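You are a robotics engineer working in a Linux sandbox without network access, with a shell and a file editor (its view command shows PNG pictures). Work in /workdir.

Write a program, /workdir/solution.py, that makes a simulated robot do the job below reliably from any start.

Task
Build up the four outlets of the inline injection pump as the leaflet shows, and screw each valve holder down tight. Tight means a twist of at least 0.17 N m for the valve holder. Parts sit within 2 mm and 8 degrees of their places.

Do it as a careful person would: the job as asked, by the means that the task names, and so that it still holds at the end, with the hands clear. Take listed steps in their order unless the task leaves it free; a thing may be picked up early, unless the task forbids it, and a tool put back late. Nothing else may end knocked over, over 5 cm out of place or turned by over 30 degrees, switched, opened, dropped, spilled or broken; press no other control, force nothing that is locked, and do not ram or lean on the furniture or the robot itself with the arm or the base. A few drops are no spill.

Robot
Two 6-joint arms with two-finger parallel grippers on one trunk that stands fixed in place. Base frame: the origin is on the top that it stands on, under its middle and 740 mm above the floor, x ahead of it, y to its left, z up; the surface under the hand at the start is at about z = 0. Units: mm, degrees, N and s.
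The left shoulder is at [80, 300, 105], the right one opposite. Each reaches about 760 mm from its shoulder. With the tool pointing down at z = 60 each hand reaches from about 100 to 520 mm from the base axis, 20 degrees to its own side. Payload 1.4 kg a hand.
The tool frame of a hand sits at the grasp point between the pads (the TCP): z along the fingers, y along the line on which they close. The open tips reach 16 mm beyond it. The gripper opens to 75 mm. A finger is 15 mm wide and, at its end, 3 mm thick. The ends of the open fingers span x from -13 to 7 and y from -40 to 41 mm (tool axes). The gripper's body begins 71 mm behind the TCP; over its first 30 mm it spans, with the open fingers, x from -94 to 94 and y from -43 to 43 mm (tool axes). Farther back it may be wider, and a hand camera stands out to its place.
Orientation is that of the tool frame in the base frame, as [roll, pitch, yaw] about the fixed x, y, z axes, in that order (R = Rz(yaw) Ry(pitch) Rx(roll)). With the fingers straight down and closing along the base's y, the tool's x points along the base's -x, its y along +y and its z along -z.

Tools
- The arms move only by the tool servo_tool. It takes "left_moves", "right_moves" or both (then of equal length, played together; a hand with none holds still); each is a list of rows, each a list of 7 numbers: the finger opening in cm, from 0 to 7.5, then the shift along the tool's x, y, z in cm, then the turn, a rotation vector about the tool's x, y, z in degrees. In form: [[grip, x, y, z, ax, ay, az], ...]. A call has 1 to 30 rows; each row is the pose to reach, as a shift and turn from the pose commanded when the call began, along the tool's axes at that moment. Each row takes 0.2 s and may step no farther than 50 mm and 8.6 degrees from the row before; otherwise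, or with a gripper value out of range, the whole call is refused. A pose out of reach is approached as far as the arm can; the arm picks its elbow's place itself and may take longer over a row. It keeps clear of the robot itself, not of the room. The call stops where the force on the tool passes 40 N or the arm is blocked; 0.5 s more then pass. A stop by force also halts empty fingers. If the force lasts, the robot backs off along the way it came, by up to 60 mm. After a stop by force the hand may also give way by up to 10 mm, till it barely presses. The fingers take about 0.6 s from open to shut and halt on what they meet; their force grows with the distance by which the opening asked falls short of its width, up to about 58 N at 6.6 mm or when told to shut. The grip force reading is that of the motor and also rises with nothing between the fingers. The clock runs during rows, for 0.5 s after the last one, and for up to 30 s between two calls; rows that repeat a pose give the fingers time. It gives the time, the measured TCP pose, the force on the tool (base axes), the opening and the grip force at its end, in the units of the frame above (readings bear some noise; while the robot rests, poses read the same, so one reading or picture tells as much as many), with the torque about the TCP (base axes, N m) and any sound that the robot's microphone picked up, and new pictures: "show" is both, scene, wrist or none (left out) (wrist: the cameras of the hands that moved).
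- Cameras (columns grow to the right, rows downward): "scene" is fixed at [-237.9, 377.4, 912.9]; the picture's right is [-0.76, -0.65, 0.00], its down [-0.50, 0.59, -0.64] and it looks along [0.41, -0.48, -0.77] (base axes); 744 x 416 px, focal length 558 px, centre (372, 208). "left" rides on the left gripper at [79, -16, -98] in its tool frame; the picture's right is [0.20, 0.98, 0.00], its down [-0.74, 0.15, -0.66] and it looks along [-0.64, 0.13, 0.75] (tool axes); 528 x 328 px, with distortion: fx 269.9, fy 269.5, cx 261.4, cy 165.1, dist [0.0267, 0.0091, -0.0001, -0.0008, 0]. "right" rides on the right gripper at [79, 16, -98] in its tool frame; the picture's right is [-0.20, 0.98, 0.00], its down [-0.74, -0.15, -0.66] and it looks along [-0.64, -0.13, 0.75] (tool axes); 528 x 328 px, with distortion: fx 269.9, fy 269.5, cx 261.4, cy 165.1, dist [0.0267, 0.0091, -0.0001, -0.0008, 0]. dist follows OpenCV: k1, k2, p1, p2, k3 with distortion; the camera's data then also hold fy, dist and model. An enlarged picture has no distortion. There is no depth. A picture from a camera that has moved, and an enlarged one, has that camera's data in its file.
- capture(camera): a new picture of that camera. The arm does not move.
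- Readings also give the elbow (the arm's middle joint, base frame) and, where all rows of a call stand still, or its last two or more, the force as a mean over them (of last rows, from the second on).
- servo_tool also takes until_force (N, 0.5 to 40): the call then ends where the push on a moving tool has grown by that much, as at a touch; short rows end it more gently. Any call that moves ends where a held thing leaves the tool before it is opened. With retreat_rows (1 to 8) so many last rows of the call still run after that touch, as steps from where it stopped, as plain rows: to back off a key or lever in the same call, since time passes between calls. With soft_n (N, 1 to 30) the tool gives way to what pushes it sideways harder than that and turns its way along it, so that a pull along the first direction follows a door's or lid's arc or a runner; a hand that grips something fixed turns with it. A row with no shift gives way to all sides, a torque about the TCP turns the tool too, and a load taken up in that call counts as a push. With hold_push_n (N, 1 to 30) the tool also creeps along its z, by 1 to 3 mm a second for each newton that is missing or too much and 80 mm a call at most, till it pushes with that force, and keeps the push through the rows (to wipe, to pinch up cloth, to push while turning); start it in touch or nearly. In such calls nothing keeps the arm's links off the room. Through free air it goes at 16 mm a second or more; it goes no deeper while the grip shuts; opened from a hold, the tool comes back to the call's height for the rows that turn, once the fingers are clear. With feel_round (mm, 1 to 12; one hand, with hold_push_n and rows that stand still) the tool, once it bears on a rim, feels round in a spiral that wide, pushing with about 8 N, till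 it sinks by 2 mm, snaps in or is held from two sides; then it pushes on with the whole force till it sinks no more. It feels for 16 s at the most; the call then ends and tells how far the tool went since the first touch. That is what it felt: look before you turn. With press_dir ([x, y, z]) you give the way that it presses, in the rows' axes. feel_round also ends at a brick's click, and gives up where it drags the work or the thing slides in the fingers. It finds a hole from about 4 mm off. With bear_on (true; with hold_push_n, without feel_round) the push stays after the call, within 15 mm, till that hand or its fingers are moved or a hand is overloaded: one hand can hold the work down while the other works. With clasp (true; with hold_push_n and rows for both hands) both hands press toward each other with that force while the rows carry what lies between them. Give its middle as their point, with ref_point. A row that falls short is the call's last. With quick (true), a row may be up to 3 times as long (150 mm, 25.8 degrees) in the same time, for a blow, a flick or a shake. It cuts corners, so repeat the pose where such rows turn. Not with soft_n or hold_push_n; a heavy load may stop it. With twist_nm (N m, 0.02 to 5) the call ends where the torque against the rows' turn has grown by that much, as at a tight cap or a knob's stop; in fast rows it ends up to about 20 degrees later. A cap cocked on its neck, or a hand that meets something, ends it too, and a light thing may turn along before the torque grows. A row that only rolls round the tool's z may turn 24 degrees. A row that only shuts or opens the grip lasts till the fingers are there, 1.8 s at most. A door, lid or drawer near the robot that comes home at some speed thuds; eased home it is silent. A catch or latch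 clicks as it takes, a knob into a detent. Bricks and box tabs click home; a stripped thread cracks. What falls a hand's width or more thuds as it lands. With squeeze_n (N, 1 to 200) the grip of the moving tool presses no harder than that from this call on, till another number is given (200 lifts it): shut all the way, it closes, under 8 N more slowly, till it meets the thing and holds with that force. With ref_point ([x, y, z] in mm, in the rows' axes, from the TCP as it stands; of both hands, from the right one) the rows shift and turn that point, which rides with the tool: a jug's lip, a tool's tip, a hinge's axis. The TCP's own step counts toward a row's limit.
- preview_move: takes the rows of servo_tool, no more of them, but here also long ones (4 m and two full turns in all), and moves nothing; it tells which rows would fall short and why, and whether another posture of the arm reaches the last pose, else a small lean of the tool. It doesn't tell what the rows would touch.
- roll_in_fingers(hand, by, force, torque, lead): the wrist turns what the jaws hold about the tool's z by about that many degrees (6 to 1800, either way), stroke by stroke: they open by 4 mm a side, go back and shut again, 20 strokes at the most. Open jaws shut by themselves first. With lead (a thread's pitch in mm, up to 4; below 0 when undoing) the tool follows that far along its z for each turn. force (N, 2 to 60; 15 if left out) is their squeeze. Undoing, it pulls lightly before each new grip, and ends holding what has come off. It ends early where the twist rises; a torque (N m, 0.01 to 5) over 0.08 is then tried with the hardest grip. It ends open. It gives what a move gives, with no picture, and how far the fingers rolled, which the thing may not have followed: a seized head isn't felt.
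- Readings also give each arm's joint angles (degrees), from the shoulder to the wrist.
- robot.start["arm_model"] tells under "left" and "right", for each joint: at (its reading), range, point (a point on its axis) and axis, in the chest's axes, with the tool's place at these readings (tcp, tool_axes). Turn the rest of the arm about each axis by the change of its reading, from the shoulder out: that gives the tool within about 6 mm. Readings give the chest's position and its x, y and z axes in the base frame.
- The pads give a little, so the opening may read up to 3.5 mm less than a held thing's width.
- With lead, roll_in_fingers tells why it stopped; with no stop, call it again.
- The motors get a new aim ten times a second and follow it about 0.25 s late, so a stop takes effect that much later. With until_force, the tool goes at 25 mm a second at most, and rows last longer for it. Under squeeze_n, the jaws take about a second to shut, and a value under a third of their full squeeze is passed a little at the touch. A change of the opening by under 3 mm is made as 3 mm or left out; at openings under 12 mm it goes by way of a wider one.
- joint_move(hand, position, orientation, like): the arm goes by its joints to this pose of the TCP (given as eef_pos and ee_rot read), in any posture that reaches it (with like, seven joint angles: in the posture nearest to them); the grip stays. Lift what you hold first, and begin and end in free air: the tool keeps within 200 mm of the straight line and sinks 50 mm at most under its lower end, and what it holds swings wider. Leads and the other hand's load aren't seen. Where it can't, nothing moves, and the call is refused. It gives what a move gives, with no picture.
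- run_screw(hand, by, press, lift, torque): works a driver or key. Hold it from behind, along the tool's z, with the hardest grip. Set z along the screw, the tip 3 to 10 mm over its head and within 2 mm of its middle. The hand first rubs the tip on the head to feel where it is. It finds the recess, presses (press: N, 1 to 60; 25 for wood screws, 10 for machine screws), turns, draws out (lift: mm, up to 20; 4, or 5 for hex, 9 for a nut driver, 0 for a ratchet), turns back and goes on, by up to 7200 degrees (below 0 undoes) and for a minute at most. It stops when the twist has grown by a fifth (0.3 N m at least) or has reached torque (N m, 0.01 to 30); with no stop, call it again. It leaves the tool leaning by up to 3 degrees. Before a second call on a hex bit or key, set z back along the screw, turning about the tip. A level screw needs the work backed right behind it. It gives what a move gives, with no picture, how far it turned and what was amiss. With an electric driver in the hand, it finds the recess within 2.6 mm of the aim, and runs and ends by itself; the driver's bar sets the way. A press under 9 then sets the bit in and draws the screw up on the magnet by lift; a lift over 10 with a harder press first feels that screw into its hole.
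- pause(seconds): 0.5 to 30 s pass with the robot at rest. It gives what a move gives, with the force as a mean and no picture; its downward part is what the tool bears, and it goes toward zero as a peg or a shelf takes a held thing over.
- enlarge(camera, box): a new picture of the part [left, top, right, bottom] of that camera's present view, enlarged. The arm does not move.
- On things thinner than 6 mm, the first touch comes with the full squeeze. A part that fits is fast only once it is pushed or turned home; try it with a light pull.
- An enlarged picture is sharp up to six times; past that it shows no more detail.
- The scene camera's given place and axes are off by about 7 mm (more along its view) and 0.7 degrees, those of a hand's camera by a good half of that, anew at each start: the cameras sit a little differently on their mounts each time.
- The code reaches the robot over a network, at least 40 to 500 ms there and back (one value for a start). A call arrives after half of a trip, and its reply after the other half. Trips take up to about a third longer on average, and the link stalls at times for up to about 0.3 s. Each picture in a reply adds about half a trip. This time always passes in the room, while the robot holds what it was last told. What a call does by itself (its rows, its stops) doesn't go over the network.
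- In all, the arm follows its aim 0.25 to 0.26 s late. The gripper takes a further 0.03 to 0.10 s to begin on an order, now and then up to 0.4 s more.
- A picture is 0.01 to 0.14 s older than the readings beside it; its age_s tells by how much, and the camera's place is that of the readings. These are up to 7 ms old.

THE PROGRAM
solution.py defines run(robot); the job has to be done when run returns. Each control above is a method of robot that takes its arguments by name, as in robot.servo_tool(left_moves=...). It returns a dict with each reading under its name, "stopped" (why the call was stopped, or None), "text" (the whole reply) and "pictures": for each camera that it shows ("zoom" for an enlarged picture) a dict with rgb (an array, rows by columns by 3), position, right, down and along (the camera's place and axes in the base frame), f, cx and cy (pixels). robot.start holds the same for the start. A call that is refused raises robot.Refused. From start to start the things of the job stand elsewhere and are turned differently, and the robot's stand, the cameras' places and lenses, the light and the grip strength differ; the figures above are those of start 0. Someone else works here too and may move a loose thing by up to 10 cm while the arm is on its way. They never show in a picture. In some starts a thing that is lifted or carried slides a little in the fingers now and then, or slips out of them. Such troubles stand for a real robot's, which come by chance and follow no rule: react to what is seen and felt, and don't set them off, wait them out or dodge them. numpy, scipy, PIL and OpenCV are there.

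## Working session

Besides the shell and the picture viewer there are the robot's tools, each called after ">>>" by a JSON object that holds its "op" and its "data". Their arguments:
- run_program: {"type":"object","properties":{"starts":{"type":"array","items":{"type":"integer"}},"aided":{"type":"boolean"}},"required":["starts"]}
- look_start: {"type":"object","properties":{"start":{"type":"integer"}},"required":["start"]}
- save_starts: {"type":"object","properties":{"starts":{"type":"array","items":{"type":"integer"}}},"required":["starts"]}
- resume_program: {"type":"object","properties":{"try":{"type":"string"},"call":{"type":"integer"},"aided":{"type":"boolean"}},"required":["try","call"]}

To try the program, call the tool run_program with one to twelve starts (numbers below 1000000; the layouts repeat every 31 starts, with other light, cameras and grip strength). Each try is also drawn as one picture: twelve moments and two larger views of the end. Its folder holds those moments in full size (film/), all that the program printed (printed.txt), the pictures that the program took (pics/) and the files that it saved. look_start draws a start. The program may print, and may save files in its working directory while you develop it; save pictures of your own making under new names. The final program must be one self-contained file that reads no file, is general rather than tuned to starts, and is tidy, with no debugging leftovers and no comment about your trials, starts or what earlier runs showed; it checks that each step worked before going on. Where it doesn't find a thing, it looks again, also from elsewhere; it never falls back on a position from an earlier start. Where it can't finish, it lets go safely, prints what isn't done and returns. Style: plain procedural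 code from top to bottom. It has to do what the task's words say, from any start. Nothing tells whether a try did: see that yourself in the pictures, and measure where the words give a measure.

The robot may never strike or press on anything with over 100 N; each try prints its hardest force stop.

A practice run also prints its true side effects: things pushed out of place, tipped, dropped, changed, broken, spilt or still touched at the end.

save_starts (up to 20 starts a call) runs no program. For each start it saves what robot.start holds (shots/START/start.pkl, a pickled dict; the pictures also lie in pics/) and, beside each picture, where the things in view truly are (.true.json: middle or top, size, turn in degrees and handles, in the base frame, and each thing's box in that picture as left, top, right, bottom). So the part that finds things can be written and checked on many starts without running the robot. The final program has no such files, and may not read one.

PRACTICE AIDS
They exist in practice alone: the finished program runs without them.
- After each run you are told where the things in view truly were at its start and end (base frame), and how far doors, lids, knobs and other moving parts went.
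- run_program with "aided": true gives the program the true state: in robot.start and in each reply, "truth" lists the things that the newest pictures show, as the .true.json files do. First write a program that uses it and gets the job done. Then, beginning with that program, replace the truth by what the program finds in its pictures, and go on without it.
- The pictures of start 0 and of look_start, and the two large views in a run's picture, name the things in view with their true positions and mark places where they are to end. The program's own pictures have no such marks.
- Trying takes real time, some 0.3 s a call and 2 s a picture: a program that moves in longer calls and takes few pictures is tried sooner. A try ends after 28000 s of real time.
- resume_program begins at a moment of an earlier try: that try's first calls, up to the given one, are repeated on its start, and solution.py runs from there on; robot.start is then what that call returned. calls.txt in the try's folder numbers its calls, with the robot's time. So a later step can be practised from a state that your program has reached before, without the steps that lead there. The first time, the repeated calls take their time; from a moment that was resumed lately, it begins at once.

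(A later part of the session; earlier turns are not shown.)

>>> {"op": "run_program", "data": {"starts": [1,4,13,14]}}

```text
start 1: the program ran to its end; ended at 778 s after 433 calls; force stops 0; side effects: none; picture: runs/036_start1/film.png
truly, at the start (base frame, mm): pump barrel middle [289.0, -177.0, 36.0], turned -87.0 degrees; delivery valve middle [292.0, -233.0, 23.0], turned -87.0 degrees; copper washer middle [294.0, -285.0, 21.0], turned -87.0 degrees; valve spring middle [297.0, -335.0, 22.0], turned -87.0 degrees; pump barrel middle [334.0, -175.0, 36.0], turned -87.0 degrees; delivery valve middle [337.0, -231.0, 23.0], turned -87.0 degrees; copper washer middle [339.0, -283.0, 21.0], turned -87.0 degrees; valve spring middle [342.0, -333.0, 22.0], turned -87.0 degrees; pump barrel middle [379.0, -173.0, 36.0], turned -87.0 degrees; delivery valve middle [382.0, -229.0, 23.0], turned -87.0 degrees; copper washer middle [384.0, -280.0, 21.0], turned -87.0 degrees; valve spring middle [387.0, -330.0, 22.0], turned -87.0 degrees; pump barrel middle [424.0, -170.0, 36.0], turned -87.0 degrees; delivery valve middle [427.0, -226.0, 23.0], turned -87.0 degrees; copper washer middle [429.0, -278.0, 21.0], turned -87.0 degrees; valve spring middle [432.0, -328.0, 22.0], turned -87.0 degrees
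truly, at the end (base frame, mm): pump barrel middle [289.0, -177.0, 36.0], turned -87.0 degrees; delivery valve middle [292.0, -233.0, 23.0], turned -87.0 degrees; copper washer middle [59.0, -535.0, 1.0], turned 54.0 degrees; valve spring middle [297.0, -335.0, 22.0], turned -87.0 degrees; pump barrel middle [334.0, -175.0, 36.0], turned -87.0 degrees; delivery valve middle [337.0, -231.0, 23.0], turned -87.0 degrees; copper washer middle [339.0, -283.0, 21.0], turned -87.0 degrees; valve spring middle [342.0, -333.0, 22.0], turned -87.0 degrees; pump barrel middle [379.0, -173.0, 36.0], turned -87.0 degrees; delivery valve middle [382.0, -229.0, 23.0], turned -87.0 degrees; copper washer middle [384.0, -280.0, 21.0], turned -87.0 degrees; valve spring middle [387.0, -330.0, 22.0], turned -87.0 degrees; pump barrel middle [424.0, -170.0, 36.0], turned -87.0 degrees; delivery valve middle [427.0, -226.0, 23.0], turned -87.0 degrees; copper washer middle [429.0, -278.0, 21.0], turned -87.0 degrees; valve spring middle [432.0, -328.0, 22.0], turned -87.0 degrees
 aside copper washer 12
291 examined [  55. -540.    1.] ('copper washer', '(59.0 -534.0 -0.5 lean 0 head -0)', None)
296 Trouble list index out of range
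296 Traceback (most recent call last):
  File "solution.py", line 2056, in build
    g=[g for g in grips_on(part,obstacles(part)) if _tilt(g[2])==tilt][0][1:]
      ~~~~~~~~~~~~~~~~~~~~~~~~~~~~~~~~~~~~~~~~~~~~~~~~~~~~~~~~~~~~~~~~^^^
IndexError: list index out of range

302 Trouble list index out of range
302 Traceback (most recent call last):
  File "solution.py", line 2056, in build
    g=[g for g in grips_on(part,obstacles(part)) if _tilt(g[2])==tilt][0][1:]
      ~~~~~~~~~~~~~~~~~~~~~~~~~~~~~~~~~~~~~~~~~~~~~~~~~~~~~~~~~~~~~~~~^^^
IndexError: list index out of range

308 Trouble list index out of range
308 Traceback (most recent call last):
  File "solution.py", line 2056, in build
    g=[g for g in grips_on(part,obstacles(part)) if _tilt(g[2])==tilt][0][1:]
      ~~~~~~~~~~~~~~~~~~~~~~~~~~~~~~~~~~~~~~~~~~~~~~~~~~~~~~~~~~~~~~~~^^^
IndexError: list index out of range

314 Trouble list index out of range
314 Traceback (most recent call last):
  File "solution.py", line 2056, in build
    g=[g for g in grips_on(part,obstacles(part)) if _tilt(g[2])==tilt][0][1:]
      ~~~~~~~~~~~~~~~~~~~~~~~~~~~~~~~~~~~~~~~~~~~~~~~~~~~~~~~~~~~~~~~~^^^
IndexError: list index out of range

320 Trouble list index out of range
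320 Traceback (most recent call last):
  File "solution.py", line 2056, in build
    g=[g for g in grips_on(part,obstacles(part)) if _tilt(g[2])==tilt][0][1:]
      ~~~~~~~~~~~~~~~~~~~~~~~~~~~~~~~~~~~~~~~~~~~~~~~~~~~~~~~~~~~~~~~~^^^
IndexError: list index out of range

326 press 0 tilt 0 tip [0.4 0.  0.4] (59.0 -534.0 -0.5 lean 0 head -0)
350 Trouble the fingers did not get round a copper washer
355 press 1.5 tilt 0 tip [0.4 0.  0.4] (58.1 -536.4 -2.3 lean 1 head 1)
384 Trouble the fingers did not get round a copper washer
390 press 3 tilt 0 tip [0.4 0.  0.4] (55.7 -535.6 -3.2 lean 2 head -0)
429 Trouble the fingers did not get round a copper washer
433 Not done: outlet 1 lacks its pump barrel, delivery valve, copper washer, valve spring, valve holder.
433 Not done: outlet 2 lacks its pump barrel, delivery valve, copper washer, valve spring, valve holder.
433 Not done: outlet 3 lacks its pump barrel, delivery valve, copper washer, valve spring, valve holder.
433 Not done: outlet 4 lacks its pump barrel, delivery valve, copper washer, valve spring, valve holder.
433 clock 777.5 pics 165 real s 649 cpu 105

start 4: the program ran to its end; ended at 439 s after 195 calls; force stops 0; side effects: none; picture: runs/036_start4/film.png
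truly, at the start (base frame, mm): pump barrel middle [317.0, -184.0, 36.0], turned -109.0 degrees; delivery valve middle [299.0, -237.0, 23.0], turned -109.0 degrees; copper washer middle [282.0, -286.0, 21.0], turned -109.0 degrees; valve spring middle [266.0, -333.0, 22.0], turned -109.0 degrees; pump barrel middle [360.0, -198.0, 36.0], turned -109.0 degrees; delivery valve middle [342.0, -251.0, 23.0], turned -109.0 degrees; copper washer middle [325.0, -300.0, 21.0], turned -109.0 degrees; pump barrel middle [402.0, -212.0, 36.0], turned -109.0 degrees; delivery valve middle [384.0, -265.0, 23.0], turned -109.0 degrees; copper washer middle [368.0, -315.0, 21.0], turned -109.0 degrees; valve spring middle [351.0, -362.0, 22.0], turned -109.0 degrees; pump barrel middle [445.0, -227.0, 36.0], turned -109.0 degrees; delivery valve middle [427.0, -280.0, 23.0], turned -109.0 degrees; copper washer middle [410.0, -329.0, 21.0], turned -109.0 degrees; valve spring middle [394.0, -377.0, 22.0], turned -109.0 degrees; valve holder middle [114.0, -523.0, 24.0], turned -74.0 degrees
truly, at the end (base frame, mm): pump barrel middle [317.0, -184.0, 36.0], turned -109.0 degrees; delivery valve middle [299.0, -237.0, 23.0], turned -109.0 degrees; copper washer middle [154.0, -84.0, 1.0], turned 140.0 degrees; valve spring middle [266.0, -333.0, 22.0], turned -109.0 degrees; pump barrel middle [360.0, -198.0, 36.0], turned -109.0 degrees; delivery valve middle [342.0, -251.0, 23.0], turned -109.0 degrees; copper washer middle [325.0, -300.0, 21.0], turned -109.0 degrees; valve spring middle [309.0, -348.0, 22.0], turned -109.0 degrees; pump barrel middle [402.0, -212.0, 36.0], turned -109.0 degrees; delivery valve middle [384.0, -265.0, 23.0], turned -109.0 degrees; copper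 washer middle [368.0, -315.0, 21.0], turned -109.0 degrees; valve spring middle [351.0, -362.0, 22.0], turned -109.0 degrees; pump barrel middle [445.0, -227.0, 36.0], turned -109.0 degrees; delivery valve middle [427.0, -280.0, 23.0], turned -109.0 degrees; copper washer middle [410.0, -329.0, 21.0], turned -109.0 degrees; valve spring middle [394.0, -377.0, 22.0], turned -109.0 degrees
_on(part,obstacles(part)) if _tilt(g[2])==tilt][0][1:]
      ~~~~~~~~~~~~~~~~~~~~~~~~~~~~~~~~~~~~~~~~~~~~~~~~~~~~~~~~~~~~~~~~^^^
IndexError: list index out of range

188 Trouble list index out of range
188 Traceback (most recent call last):
  File "solution.py", line 2056, in build
    g=[g for g in grips_on(part,obstacles(part)) if _tilt(g[2])==tilt][0][1:]
      ~~~~~~~~~~~~~~~~~~~~~~~~~~~~~~~~~~~~~~~~~~~~~~~~~~~~~~~~~~~~~~~~^^^
IndexError: list index out of range

190 Trouble list index out of range
190 Traceback (most recent call last):
  File "solution.py", line 2056, in build
    g=[g for g in grips_on(part,obstacles(part)) if _tilt(g[2])==tilt][0][1:]
      ~~~~~~~~~~~~~~~~~~~~~~~~~~~~~~~~~~~~~~~~~~~~~~~~~~~~~~~~~~~~~~~~^^^
IndexError: list index out of range

192 Trouble list index out of range
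192 Traceback (most recent call last):
  File "solution.py", line 2056, in build
    g=[g for g in grips_on(part,obstacles(part)) if _tilt(g[2])==tilt][0][1:]
      ~~~~~~~~~~~~~~~~~~~~~~~~~~~~~~~~~~~~~~~~~~~~~~~~~~~~~~~~~~~~~~~~^^^
IndexError: list index out of range

192 Stopped: 7.75 is not a number from 0 to 7.5.
192 ecover(fingertips())
                       ~~~~~~~^^^^^^^^^^^^^^
  File "solution.py", line 2098, in g
    try: r=f(*a,**k)
           ~^^^^^^^^
  File "solution.py", line 1991, in recover
    let_go(S.width + 8)
    ~~~~~~^^^^^^^^^^^^^
  File "solution.py", line 679, in let_go
    play([S.aim] * 3, opening, squeeze_n=200, **options)
    ~~~~^^^^^^^^^^^^^^^^^^^^^^^^^^^^^^^^^^^^^^^^^^^^^^^^
  File "solution.py", line 650, in play
    note(S.robot.servo_tool(**rows_for(steps[k:k + 30], S.opening), **asked))
         ~~~~~~~~~~~~~~~~~~^^^^^^^^^^^^^^^^^^^^^^^^^^^^^^^^^^^^^^^^^^^^^^^^^
  File "solution.py", line 2084, in g
    try: r=f(**k)
           ~^^^^^
    return self._answer()
           ~~~~~~~~~~~~^^
Refused: 7.75 is not a number from 0 to 7.5

194 Not done: outlet 1 lacks its pump barrel, delivery valve, copper washer, valve spring, valve holder.
194 Not done: outlet 2 lacks its pump barrel, delivery valve, copper washer, valve spring, valve holder.
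194 Not done: outlet 3 lacks its pump barrel, delivery valve, copper washer, valve spring, valve holder.
194 Not done: outlet 4 lacks its pump barrel, delivery valve, copper washer, valve spring, valve holder.
194 clock 439.0 pics 76 real s 347 cpu 68

start 13: the program ran to its end; ended at 276 s after 90 calls; force stops 0; side effects: none; picture: runs/036_start13/film.png
truly, at the start (base frame, mm): pump barrel middle [252.0, -196.0, 36.0], turned -101.0 degrees; delivery valve middle [242.0, -252.0, 23.0], turned -101.0 degrees; copper washer middle [232.0, -303.0, 21.0], turned -101.0 degrees; valve spring middle [223.0, -352.0, 22.0], turned -101.0 degrees; pump barrel middle [297.0, -205.0, 36.0], turned -101.0 degrees; delivery valve middle [286.0, -260.0, 23.0], turned -101.0 degrees; copper washer middle [277.0, -311.0, 21.0], turned -101.0 degrees; pump barrel middle [341.0, -213.0, 36.0], turned -101.0 degrees; delivery valve middle [331.0, -268.0, 23.0], turned -101.0 degrees; copper washer middle [321.0, -319.0, 21.0], turned -101.0 degrees; pump barrel middle [385.0, -221.0, 36.0], turned -101.0 degrees; delivery valve middle [375.0, -276.0, 23.0], turned -101.0 degrees; copper washer middle [365.0, -328.0, 21.0], turned -101.0 degrees; valve spring middle [356.0, -377.0, 22.0], turned -101.0 degrees; valve holder middle [152.0, -433.0, 24.0], turned -122.0 degrees; valve holder middle [141.0, -506.0, 24.0], turned -66.0 degrees
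truly, at the end (base frame, mm): pump barrel middle [252.0, -196.0, 36.0], turned -101.0 degrees; delivery valve middle [242.0, -252.0, 23.0], turned -101.0 degrees; copper washer middle [249.0, -303.0, 13.0], turned -65.0 degrees; valve spring middle [223.0, -352.0, 22.0], turned -101.0 degrees; pump barrel middle [297.0, -205.0, 36.0], turned -101.0 degrees; delivery valve middle [286.0, -260.0, 23.0], turned -101.0 degrees; copper washer middle [277.0, -311.0, 21.0], turned -101.0 degrees; valve spring middle [267.0, -360.0, 22.0], turned -101.0 degrees; pump barrel middle [341.0, -213.0, 36.0], turned -101.0 degrees; delivery valve middle [331.0, -268.0, 23.0], turned -101.0 degrees; copper washer middle [321.0, -319.0, 21.0], turned -101.0 degrees; valve spring middle [312.0, -368.0, 22.0], turned -101.0 degrees; pump barrel middle [385.0, -221.0, 36.0], turned -101.0 degrees; delivery valve middle [375.0, -276.0, 23.0], turned -101.0 degrees; copper washer middle [365.0, -328.0, 21.0], turned -101.0 degrees; valve spring middle [356.0, -377.0, 22.0], turned -101.0 degrees
83    clamp: tips [ 231.3 -305.6   18.8] [ 0.1  0.3 -0.1] [-0.3, 0.7, 0.6] [-0.8, -1.1, 0.1] width 21.0
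85 set aside copper washer 0
88 Stopped: a copper washer has slipped out of the fingers.
90 Not done: outlet 1 lacks its pump barrel, delivery valve, copper washer, valve spring, valve holder.
90 Not done: outlet 2 lacks its pump barrel, delivery valve, copper washer, valve spring, valve holder.
90 Not done: outlet 3 lacks its pump barrel, delivery valve, copper washer, valve spring, valve holder.
90 Not done: outlet 4 lacks its pump barrel, delivery valve, copper washer, valve spring, valve holder.
90 clock 276.3 pics 44 real s 218 cpu 51

start 14: the program ran to its end; ended at 255 s after 104 calls; force stops 0; side effects: none; picture: runs/036_start14/film.png
truly, at the start (base frame, mm): pump barrel middle [171.0, -203.0, 36.0], turned -98.0 degrees; delivery valve middle [164.0, -258.0, 23.0], turned -98.0 degrees; copper washer middle [157.0, -310.0, 21.0], turned -98.0 degrees; valve spring middle [150.0, -359.0, 22.0], turned -98.0 degrees; pump barrel middle [216.0, -208.0, 36.0], turned -98.0 degrees; delivery valve middle [208.0, -264.0, 23.0], turned -98.0 degrees; copper washer middle [201.0, -316.0, 21.0], turned -98.0 degrees; valve spring middle [195.0, -365.0, 22.0], turned -98.0 degrees; pump barrel middle [260.0, -214.0, 36.0], turned -98.0 degrees; delivery valve middle [253.0, -270.0, 23.0], turned -98.0 degrees; copper washer middle [246.0, -321.0, 21.0], turned -98.0 degrees; valve spring middle [239.0, -371.0, 22.0], turned -98.0 degrees; pump barrel middle [305.0, -220.0, 36.0], turned -98.0 degrees; delivery valve middle [297.0, -276.0, 23.0], turned -98.0 degrees; valve holder middle [129.0, -492.0, 24.0], turned -113.0 degrees; valve holder middle [180.0, -461.0, 24.0], turned -100.0 degrees
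truly, at the end (base frame, mm): pump barrel middle [171.0, -203.0, 36.0], turned -98.0 degrees; delivery valve middle [164.0, -258.0, 23.0], turned -98.0 degrees; copper washer middle [157.0, -310.0, 21.0], turned -98.0 degrees; valve spring middle [150.0, -359.0, 22.0], turned -98.0 degrees; pump barrel middle [216.0, -208.0, 36.0], turned -98.0 degrees; delivery valve middle [208.0, -264.0, 23.0], turned -98.0 degrees; copper washer middle [201.0, -316.0, 21.0], turned -98.0 degrees; valve spring middle [195.0, -365.0, 22.0], turned -98.0 degrees; pump barrel middle [260.0, -214.0, 36.0], turned -98.0 degrees; delivery valve middle [253.0, -270.0, 23.0], turned -98.0 degrees; copper washer middle [246.0, -321.0, 21.0], turned -98.0 degrees; valve spring middle [239.0, -371.0, 22.0], turned -98.0 degrees; pump barrel middle [305.0, -220.0, 36.0], turned -98.0 degrees; delivery valve middle [297.0, -276.0, 23.0], turned -98.0 degrees; copper washer middle [291.0, -327.0, 21.0], turned -98.0 degrees; valve spring middle [284.0, -377.0, 22.0], turned -98.0 degrees
102 Stopped: there is no free way.
104 Not done: outlet 1 lacks its pump barrel, delivery valve, copper washer, valve spring, valve holder.
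104 Not done: outlet 2 lacks its pump barrel, delivery valve, copper washer, valve spring, valve holder.
104 Not done: outlet 3 lacks its pump barrel, delivery valve, copper washer, valve spring, valve holder.
104 Not done: outlet 4 lacks its pump barrel, delivery valve, copper washer, valve spring, valve holder.
104 clock 255.2 pics 38 real s 218 cpu 61
```

```bash
cd /workdir && wc -l src/*.py && ls runs | tail -8
```

```text
   82 src/a_geometry.py
  184 src/b_shapes.py
  201 src/c_vision.py
  128 src/d_arm.py
  231 src/e_moves.py
  206 src/f_looks.py
  202 src/g_survey.py
  176 src/h_plan.py
  293 src/i_handle.py
  243 src/j_search.py
   94 src/m_main.py
 2040 total
035_start13
035_start14
035_start8
035_start9
036_start1
036_start13
036_start14
036_start4
```

```bash
cd /workdir && cat src/a_geometry.py src/b_shapes.py src/g_survey.py
```

```text
"""Build up the four outlets of the inline injection pump.

The scene camera finds the pump, the parts board and the leaflets. The hand camera fits edge models of them to
calibrate the arm, and to line up each part with its bore. Units are mm, degrees and N.
"""
import functools
import itertools
from types import SimpleNamespace

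import cv2
import numpy as np
from numpy.linalg import inv, norm
from scipy.optimize import least_squares
from scipy.spatial import ConvexHull
from scipy.spatial.transform import Rotation

S = SimpleNamespace()


def need(condition, trouble):
    if not condition:
        raise RuntimeError(trouble)


# ---------------------------------------------------------------- poses

def pose(position=(0, 0, 0), turn=(0, 0, 0)):
    """A 4x4 pose from a position and a rotation vector."""
    T = np.eye(4)
    T[:3, :3] = cv2.Rodrigues(np.radians(np.asarray(turn, float)))[0]
    T[:3, 3] = position
    return T


def flat(x, y, z=0.0, yaw=0.0):
    return pose((x, y, z), (0, 0, yaw))


def shifted(T, dz):
    return pose((0, 0, dz)) @ T


def twist(v):
    return pose(v[:3], v[3:])


def untwist(T):
    return np.r_[T[:3, 3], Rotation.from_matrix(T[:3, :3]).as_rotvec(degrees=True)]


def apply(T, points):
    return np.asarray(points, float) @ T[:3, :3].T + T[:3, 3]


def unit(v):
    return v / (norm(v, axis=-1, keepdims=True) + 1e-12)


def yaw_of(T):
    return np.degrees(np.arctan2(T[1, 0], T[0, 0]))


def lean_of(T):
    return np.degrees(np.arccos(np.clip(T[2, 2], -1, 1)))


def level(T, z):
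    """The upright pose at height z that is nearest to T."""
    return flat(T[0, 3], T[1, 3], z, yaw_of(T))


def wrap(angle, period=360.0):
    return (angle + period / 2) % period - period / 2


def from_axes(x, y, z, position):
    u, _, v = np.linalg.svd(np.c_[x, y, z].astype(float))
    T = pose(position)
    T[:3, :3] = u @ v
    return T


# ---------------------------------------------------------------- shapes
# A shape has edges (rings, lines and rods, whose outline depends on the view), convex solids that hide things and
# stand in the hand's way, and marks: the level edges by which it is swept for.

def shape(edges, bodies, marks=None, step=2.5):
    bodies = [np.asarray(points, float) for points in bodies]
    corners = np.vstack(bodies) if bodies else np.zeros((1, 3))
    middle = (corners.min(0) + corners.max(0)) / 2
    return SimpleNamespace(edges=edges, marks=marks, step=step, corners=corners, middle=middle,
                           radius=norm(corners - middle, axis=1).max(),
                           solids=[np.unique(ConvexHull(points).equations.round(5), axis=0) for points in bodies])


def box(x0, x1, y0, y1, z0, z1):
    return [(x, y, z) for x in (x0, x1) for y in (y0, y1) for z in (z0, z1)]


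def polygon(r, z, sides):
    return [(r * np.cos(a), r * np.sin(a), z) for a in np.arange(sides) * 2 * np.pi / sides]


def post(r, z0, z1, sides=20):
    return polygon(r, z0, sides) + polygon(r, z1, sides)


def ring(r, z, x=0.0, y=0.0):
    return [('ring', np.array([x, y, z], float), r)]


def line(a, b):
    return [('line', np.array(a, float), np.array(b, float))]


def rod(a, b, r, outward=None):
    return [('rod', np.array(a, float), np.array(b, float), r, outward)]


def loop(points):
    return sum((line(a, b) for a, b in zip(points, points[1:] + points[:1])), [])


def rectangle(x0, x1, y0, y1, z):
    return loop([(x0, y0, z), (x1, y0, z), (x1, y1, z), (x0, y1, z)])


def rounded_block(x, y, z0, z1, r):
    """The top and upright edges of a block with rounded edges."""
    edges = []
    for s in (1, -1):
        edges += rod((r - x, s * (y - r), z1 - r), (x - r, s * (y - r), z1 - r), r, (0, s, 1))
        edges += rod((s * (x - r), r - y, z1 - r), (s * (x - r), y - r, z1 - r), r, (s, 0, 1))
        for t in (1, -1):
            edges += rod((s * (x - r), t * (y - r), z0), (s * (x - r), t * (y - r), z1 - r), r, (s, t, 0))
    return edges


def turned(pieces, edges=(), bodies=(), step=1.4):
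    """A turned part, from the convex pieces of its profile, each a list of (radius, height), and what else it has."""
    edges = list(edges)
    for piece in pieces:
        edges += sum((ring(r, z) for r, z in piece), [])
        for (r, low), (next_r, high) in zip(piece, piece[1:]):
            if r == next_r and high - low > 2.2:
                edges += rod((0, 0, low + 0.5), (0, 0, high - 0.5), r)
    return shape(edges, [sum((polygon(r, z, 20) for r, z in piece), []) for piece in pieces] + list(bodies), step=step)


def outline(edges, step, eye):
    """Points along the edges as seen from the eye, and the edges' directions there."""
    points, ways = [], []
    for kind, a, b, *rest in edges:
        if kind == 'ring':
            n = max(10, int(2 * np.pi * b / step))
            c, s = np.cos((np.arange(n) + 0.5) * 2 * np.pi / n), np.sin((np.arange(n) + 0.5) * 2 * np.pi / n)
            points.append(a + b * np.array([c, s, 0 * c]).T)
            ways.append(np.array([-s, c, 0 * c]).T)
            continue
        n, way = max(2, int(norm(b - a) / step / 1.5)), unit(b - a)
        along = a + np.outer((np.arange(n) + 0.5) / n, b - a)
        shifts = [np.zeros(3)]
        if kind == 'rod':
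            r, outward = rest
            toward = eye - a - way * (way @ (eye - a))
            c = min(0.999, r / (norm(toward) + 1e-9))
            across = np.sqrt(1 - c * c) * np.cross(way, unit(toward))
            normals = [c * unit(toward) + s * across for s in (1, -1)]
            shifts = [r * m for m in normals if outward is None or m @ outward > 1]
        for shift in shifts:
            points.append(along + shift)
            ways.append(np.tile(way, (n, 1)))
    return np.vstack(points), np.vstack(ways)


def hidden(points, eye, things):
    """Which points the things (pose, shape) hide from the eye."""
    out, rays = np.zeros(len(points), bool), unit(points - eye)
    for T, form in things:
        middle = apply(T, form.middle) - eye
        near = ~out & (middle @ middle - (rays @ middle) ** 2 < form.radius ** 2)
        if not near.any():
            continue
        p, e = apply(inv(T), points[near]), apply(inv(T), eye)
        hit = np.zeros(len(p), bool)
        for planes in form.solids:
            start = p @ planes[:, :3].T + planes[:, 3] + 0.06
            rate = (e - p) @ planes[:, :3].T
            t = -start / np.where(np.abs(rate) < 1e-9, 1e-9, rate)
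            hit |= np.where(rate < 0, t, 0).max(1).clip(0) < np.where(rate >= 0, t, 1).min(1).clip(max=1)
        if form is PUMP:
            mouth = p + (e - p) * (-p[:, 2:] / (e[2] - p[:, 2:]))
            for u in BORES:
                hit &= ~((norm(p[:, :2] - (u, 0), axis=1) < 11.4) & (norm(mouth[:, :2] - (u, 0), axis=1) < 10.9))
        out[near] = hit
    return out


def distances(points, things, most=60.0):
    """How far each point lies outside the things, or a little less."""
    best = np.full(len(points), float(most))
    for T, form in things:
        if norm(points - apply(T, form.middle), axis=1).min() < form.radius + most:
            p = apply(inv(T), points)
            for planes in form.solids:
                best = np.minimum(best, (p @ planes[:, :3].T + planes[:, 3]).max(1))
    return best


@functools.cache
def fingers(width, margin):
    """The two fingers and the gripper's body in the tool frame, grown by a margin."""
    bodies = [box(-60, 12, -70, 70, -92, -62)]
    for s in (1, -1):
        for sections in ([(15.5 + margin, -6, 3.0), (-5, -22, 6.6)], [(-5, -22, 6.6), (-66, -80, 30)]):
            bodies.append([(x, s * y, z) for z, back, thick in sections for x in (6.7 + margin, back - margin)
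                           for y in (width / 2 - margin, width / 2 + thick + margin)])
    return shape([], bodies)


# The fingertips' reach beyond the tool's origin, and the turn that points the fingers down.
TIP = 17.5
FLIP = pose(turn=(0, 180, 0))

# The pump's frame lies in its top face, x along the bores and away from the governor.
PUMP_TOP = 125.5
BORES = (-75.0, -25.0, 25.0, 75.0)
MOUTHS = sum((ring(11.45, 0, u) for u in BORES), [])
PUMP = shape(
    MOUTHS + sum((ring(16.5, 0.2, u) for u in BORES), []) + rounded_block(105, 24, -58, 0, 3)
    + rectangle(-119.5, 119.5, -54.7, 54.7, -113),
    [box(-104, 104, -23, 23, -110, -0.1), box(-104, 104, -32, 32, -113, -61), box(-89, 89, -27, 0, -60, -24),
     box(-149, -105, -36, 36, -113, -15), box(100, 142, -27, 27, -113, -61), box(-119, 119, -54, 54, -126, -113.3)],
    MOUTHS * 2 + rectangle(-104, 104, -23, 23, 0) + rectangle(-147, -108, -34, 34, -15)
    + line((-110, -55, -113), (110, -55, -113)))

# The parts' frames lie at their feet, z up.
BARREL = turned([[(6.5, 0), (8, 1.5), (8, 38.6)], [(11, 38.9), (11, 46.8), (10.5, 47.3)]], ring(4, 47.4))
VALVE = turned([[(11, 0.3), (11, 3.6), (10.8, 4.3)], [(7, 4.3), (7, 15.05), (6.1, 16.35)],
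                [(3, 16.35), (3, 20.9), (1.85, 22.3)]])
WASHER = turned([[(11.1, 0.4), (11.1, 1.65)]], ring(7.45, 1.75) + ring(7.45, 0.3))
SPRING = turned([[(5.75, 1.2), (5.75, 17.9)]], ring(3.75, 18.3) + ring(3.75, 0.8), step=1.0)
HOLDER = turned(
    [[(10.95, 0.8), (10.95, 11.2)], [(5.95, 36.8), (5.95, 47.1)]],
    ring(10.25, 11.5) + rod((0, 0, 12.5), (0, 0, 17.5), 10.25) + ring(1.8, 47.2)
    + sum((loop(polygon(r, z, 6)) for r, z in ((12.7, 18.7), (12.7, 35.5), (12, 36.2))), [])
    + sum((line(a, a[:2] + (35,)) for a in polygon(12.7, 19.5, 6)), []),
    [post(12.7, 18.7, 35.5, 6) + polygon(12, 36.2, 6), post(10.2, 0, 18.7)])

# The board's frame lies on the table under its middle; the rows of parts follow each other along x.
COLUMNS = (-67.5, -22.5, 22.5, 67.5)
BOARD = shape(
    rectangle(-100, 100, -95, 95, 11.7) + rectangle(-95, -61, -90, 90, 44)
    + sum((rectangle(15, 45, v - 4, v + 4, 20) for v in COLUMNS), []),
    [box(-95, -61, -90, 90, 0, 44), box(-99, 99, -94, 94, 0, 11.7)] + [box(15, 45, v - 4, v + 4, 11, 20) for v in COLUMNS],
    rectangle(-100, 100, -95, 95, 12) + rectangle(-95, -61, -90, 90, 44)
    + sum((ring(11, 59, -78, v) + ring(11, 16, -22, v) + ring(11, 20, 30, v) + ring(6, 26, 80, v) for v in COLUMNS), []))

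CROWN = shape([], [box(-88, 88, -13, 13, 0, 45)])
IDLE_ARM = shape([], [post(50, 0, 450)])
TABLE = shape([], [box(-900, 900, -1200, 1200, -50, 0)])
MAST = shape([], [post(50, 0, 80), post(25, 0, 700)])
ARM_FOOT = shape([], [post(42, 0, 110), box(-40, 40, -100, 100, 0, 8)])
LEAFLETS = shape([], [[(x + 0.55 * z, y, z) for x in (0, 300) for y in (-900, 900) for z in (0, 270)]])


# ---------------------------------------------------------------- finding the work

def kind(name, form, colour, height, home, width, waist, bite, gates, release, seat, play, rests, slack):
    """colour: its brightness and colour contrasts, less those of the table.
    home: the row on the board and the height of the foot there.
    width, waist, bite: the fingers close on that width at that height, and their tips reach so far beyond it.
    gates, release, seat: the foot's heights over the pump where it may catch, where it is let go and where it sits.
    play: how much higher it may seem in a picture and still be in place.
    rests: the leans at which it rests on a flat top. slack: the lean from which it falls back on its foot."""
    return SimpleNamespace(**locals(), reversible=form is WASHER or form is SPRING)


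BLACK, STEEL, COPPER, BRASS = (-1.15, -0.19, -0.08), (-0.45, -0.13, -0.04), (-0.45, 0.66, -0.14), (-0.45, 0.57, 0.24)
KINDS = [kind('pump barrel', BARREL, BLACK, 47.3, (-78, 12), 22, 43, 5, (0, -22.5), -34, -60, 6, (0, 85.4, 180), 3),
         kind('delivery valve', VALVE, STEEL, 22.3, (-22, 12), 14, 11.3, 4.3, (0,), -5.5, -12.7, 3, (0, 109), 28),
         kind('copper washer', WASHER, COPPER, 2, (30, 20), 22, 1, 2.3, (9.5, 5), 0.6, -8.5, 3.5, (0,), 45),
         kind('valve spring', SPRING, BLACK, 19, (80, 12), 11.5, 13, 5, (9.5,), 4, 3.3, 7.5, (0, 90), 14),
         kind('valve holder', HOLDER, BRASS, 47, None, 22, 27, 5, (22, 3.5), -1.4, -7, 7.5, (0, 90), 10)]
SQUEEZE = 35


def bore(i, z=0.0, yaw=0.0):
    return S.pump.pose @ flat(BORES[i], 0, z, yaw)


def scene_pictures():
    """The scene camera's view, in four enlarged pieces."""
    h, w = S.robot.start['pictures']['scene']['rgb'].shape[:2]
    boxes = [[x * w, y * h, (x + 0.53) * w, (y + 0.53) * h] for x in (0, 0.47) for y in (0, 0.47)]
    return [prepare(S.robot.enlarge(camera='scene', box=b)['pictures']['zoom']) for b in boxes]


def spot(pics, anchor, centre, half, yaws):
    """Set the pump's or the board's rough pose from the pictures."""
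    T = sweep(pics, anchor.form, np.r_[centre[:2], anchor.height], half, 3, yaws)
    found = fit(pics, [(T, anchor.form)], [], T, (5, 5, 0.1, 0.5, 0.5, 3), (5, 4, 3))
    anchor.pose = anchor.spotted = level(found.motion @ T, anchor.height)


def face_pump(pics):
    """Turn the pump's pose round if its governor, which has the colour of its top, shows at the other end."""
    top, governor = grid((0, 0), (100, 0), 50, 0)[0], grid((-128, 0), (10, 20), 5, -15).reshape(-1, 3)
    poses, misfits = [S.pump.pose, S.pump.pose @ flat(0, 0, 0, 180)], []
    for T in poses:
        misfit = [1.0]
        for pic in pics:
            a, b = (p[in_view(pic, p) & ~hidden(p, pic.camera[:3, 3], pic.cover)]
                    for p in (apply(T, top), apply(T, governor)))
            if len(a):
                misfit += list(norm((colours(pic, b) - np.median(colours(pic, a), 0)) * (0.3, 1, 1), axis=1))
        misfits.append(np.mean(np.minimum(misfit, 0.4)))
    S.pump.pose = S.pump.spotted = poses[np.argmin(misfits)]


def overviews(anchor):
    half, z = ((90, 90), 25) if anchor is S.board else ((110, 22), 1)
    points = apply(anchor.pose, grid((0, 0), half, 22, z).reshape(-1, 3))
    screens = [(a.pose, a.form) for a in (S.pump, S.board) if a is not anchor]
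    return [view[0] for view in views_of(points, 4, (200, 240, 290), screens)]


def surroundings(pics):
    """More pictures, so that with the given ones they show the work and the table all round it."""
    places = CELLS[::5, ::5].reshape(-1, 3)
    places = places[(distances(places, things(), 200) < 170) & (norm(places - foot_of(S.arm), axis=1) < 500)]
    places[:, 2] = floor_under(places) + 6
    places = places[(distances(places, obstacles()) > 3) & (places[:, 0] > 0)]
    screens, near, more = things()[:2] + furniture(), norm(places[:, None] - places, axis=2) < 100, []
    wanted = np.prod([1 - shows(aim(pic), places, screens) for pic in pics], axis=0)
    while len(more) < 12 and (near @ wanted).max() > 5:
        patch = near[(near @ wanted).argmax()]
        way = best_view(np.average(places, 0, wanted * patch), (250, 310),
                        lambda pic: wanted * (0.3 + patch) @ shows(pic, places, screens), [], True)
        if way:
            follow(way, 75, show='wrist')
            more += pictures()
            wanted *= 1 - shows(more[-1], places, screens)
        wanted[patch] *= 0.7
    return more


def measure(pics, reaches):
    """Calibrate on pictures of the pump and the board, which may show so many degrees off, round by round."""
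    earlier = S.sightings
    for reach in reaches:
        S.sightings = list(earlier)
        for pic, anchor in itertools.product(pics, (S.pump, S.board)):
            S.fix = np.eye(4)
            found = locate([aim(pic)], anchor, reach)
            if found.score > 0.55 and found.count > (200 if anchor is S.pump else 800):
                S.sightings.append(found.sighting)
        calibrate()
    for anchor in (S.pump, S.board):
        need(sum(s.anchor is anchor for s in S.sightings) > 1, f'the {anchor.name} was not found')


def find_again(anchor):
    """Find the pump or the board after it has been moved."""
    former = SimpleNamespace(**vars(anchor))
    for s in S.sightings:
        if s.anchor is anchor:
            s.anchor = former
    yaws = yaw_of(anchor.pose) + np.arange(-45, 46, 3.0)
    spot(overviews(anchor) + scene_pictures(), anchor, anchor.pose[:3, 3], (130, 130), yaws)
    measure(overviews(anchor), (6, 4))


def choose_arm(hand):
    S.arm, S.other = arm_of(hand), arm_of('left' if hand == 'right' else 'right')
    raw = S.robot.start['pictures'][hand]
    note(S.robot.start)
    S.camera = inv(reading()) @ from_axes(raw['right'], raw['down'], raw['along'], raw['position'])
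    S.lens, S.aim = hand_picture(raw, S.q, 75), S.q


def make_room():
    """Draw the hand on the pump's side back from the leaflets, and swing the other aside if it is near the board."""
    hands = ('left', 'right') if S.pump.pose[1, 3] < 0 else ('right', 'left')
    for hand, back, aside in zip(hands, ((-30, 0, 110), (-100, 0, 50)), (55, 0)):
        choose_arm(hand)
        if not aside or abs(foot_of(S.arm)[1] - S.board.pose[1, 3]) < 420:
            q = within_reach(pose(back) @ tool(), S.q)
            follow([S.q, q, q - (aside, 0, 0, 0, 0, 0)])


def survey():
    """Find the pump and the board, and calibrate the arm and its camera on them."""
    pics = scene_pictures()
    for anchor in (S.pump, S.board):
        spot(pics, anchor, (300, 0), (250, 820), np.arange(0, 360, 4.0))
    face_pump(pics)
    make_room()
    seen = overviews(S.board) + overviews(S.pump)
    find_fingers(seen)
    measure(seen, (10, 4, 3))
    more = surroundings(seen)
    measure(more, (4,))
    S.before = [aim(pic) for pic in seen + more]
    map_table(S.before)
    search(S.before)
    S.at_first = things()[2:]


def begin(robot):
    S.robot, S.cal, S.fix, S.held, S.sightings = robot, np.zeros(len(EXPECTED)), np.eye(4), None, []
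    S.opening, S.bare, S.taken, S.moved, S.barred, S.back = 75, False, False, None, [], 0
    S.last_seen, S.knocked, S.in_vain = None, False, []
    choose_arm('right')
    S.table = SimpleNamespace(name='table', pose=np.eye(4))
    S.pump = SimpleNamespace(name='pump', form=PUMP, height=PUMP_TOP, pose=None)
    S.board = SimpleNamespace(name='parts board', form=BOARD, height=0.0, pose=None)
    S.parts = [SimpleNamespace(kind=k, anchor=k.home and S.board, place=k.home and flat(k.home[0], v, k.home[1]),
                               bore=None, done=False, tries=0, misses=0) for k in KINDS for v in COLUMNS]


# ---------------------------------------------------------------- the bare table

CELL = 5.0
CELLS = grid((200, 0), (350, 850), CELL, 0)


def map_table(pics):
    """Mark where the pictures show bare table, and where they show only something else."""
    places, shown = CELLS.reshape(-1, 3), []
    for pic in pics:
        eye = pic.camera[:3, 3]
        seen = in_view(pic, places) & (norm(places - eye, axis=1) < 2.2 * eye[2])
        seen[seen] = ~hidden(places[seen] + (0, 0, 1), eye, things() + pic.cover)
        uv = project(pic, CELLS)
        rough = cv2.dilate(np.sqrt((pic.gx ** 2 + pic.gy ** 2).sum(2)), None)
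        shown.append((seen.reshape(CELLS.shape[:2]), sample(cv2.blur(pic.im, (3, 3)), uv), sample(rough, uv)))
    if S.bare is False:
        near = distances(places, things()).reshape(CELLS.shape[:2]) < 50
        S.beige = np.median(np.vstack([colour[seen & near] for seen, colour, _ in shown]), 0)
    for seen, colour, rough in shown:
        plain = (norm((colour - S.beige) * (0.08, 1, 1), axis=2) < 0.09) & (rough < 0.05)
        S.bare, S.taken = S.bare | seen & plain, S.taken | seen & ~plain


def over_clutter(points):
    """Whether any of the points is low over a part of the table that is not bare."""
    cells = np.round((points[points[:, 2] < 40, :2] - CELLS[0, 0, :2]) / CELL).astype(int)
    clutter = cv2.morphologyEx((S.taken & ~S.bare).astype('u1'), cv2.MORPH_OPEN, np.ones((3, 3)))
    return clutter[cells[:, 1].clip(0, len(clutter) - 1), cells[:, 0].clip(0, len(clutter[0]) - 1)].any()


def free_spots(count):
    """Places on the bare table, in easy reach and with room about them, the best first."""
    bare = cv2.morphologyEx(S.bare.astype('u1'), cv2.MORPH_CLOSE, np.ones((2, 2)))
    room = cv2.distanceTransform(bare, cv2.DIST_L2, 3) * CELL
    reach = norm(CELLS - foot_of(S.arm), axis=2)
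    usable = (room > 22) & (reach > 150) & (reach < 400)
    solids = [(T, form) for T, form in obstacles() if form is not TABLE]
    if usable.any():
        room[usable] = np.minimum(room[usable] + 10, distances(CELLS[usable] + (0, 0, 5), solids))
    merit, spots = np.where(usable & (room > 30), room - np.abs(reach - 240) / 5, -np.inf), []
    while len(spots) < count and merit.max() > -np.inf:
        spots.append(CELLS[np.unravel_index(merit.argmax(), merit.shape)])
        merit[norm(CELLS - spots[-1], axis=2) < 45] = -np.inf
    return spots
```

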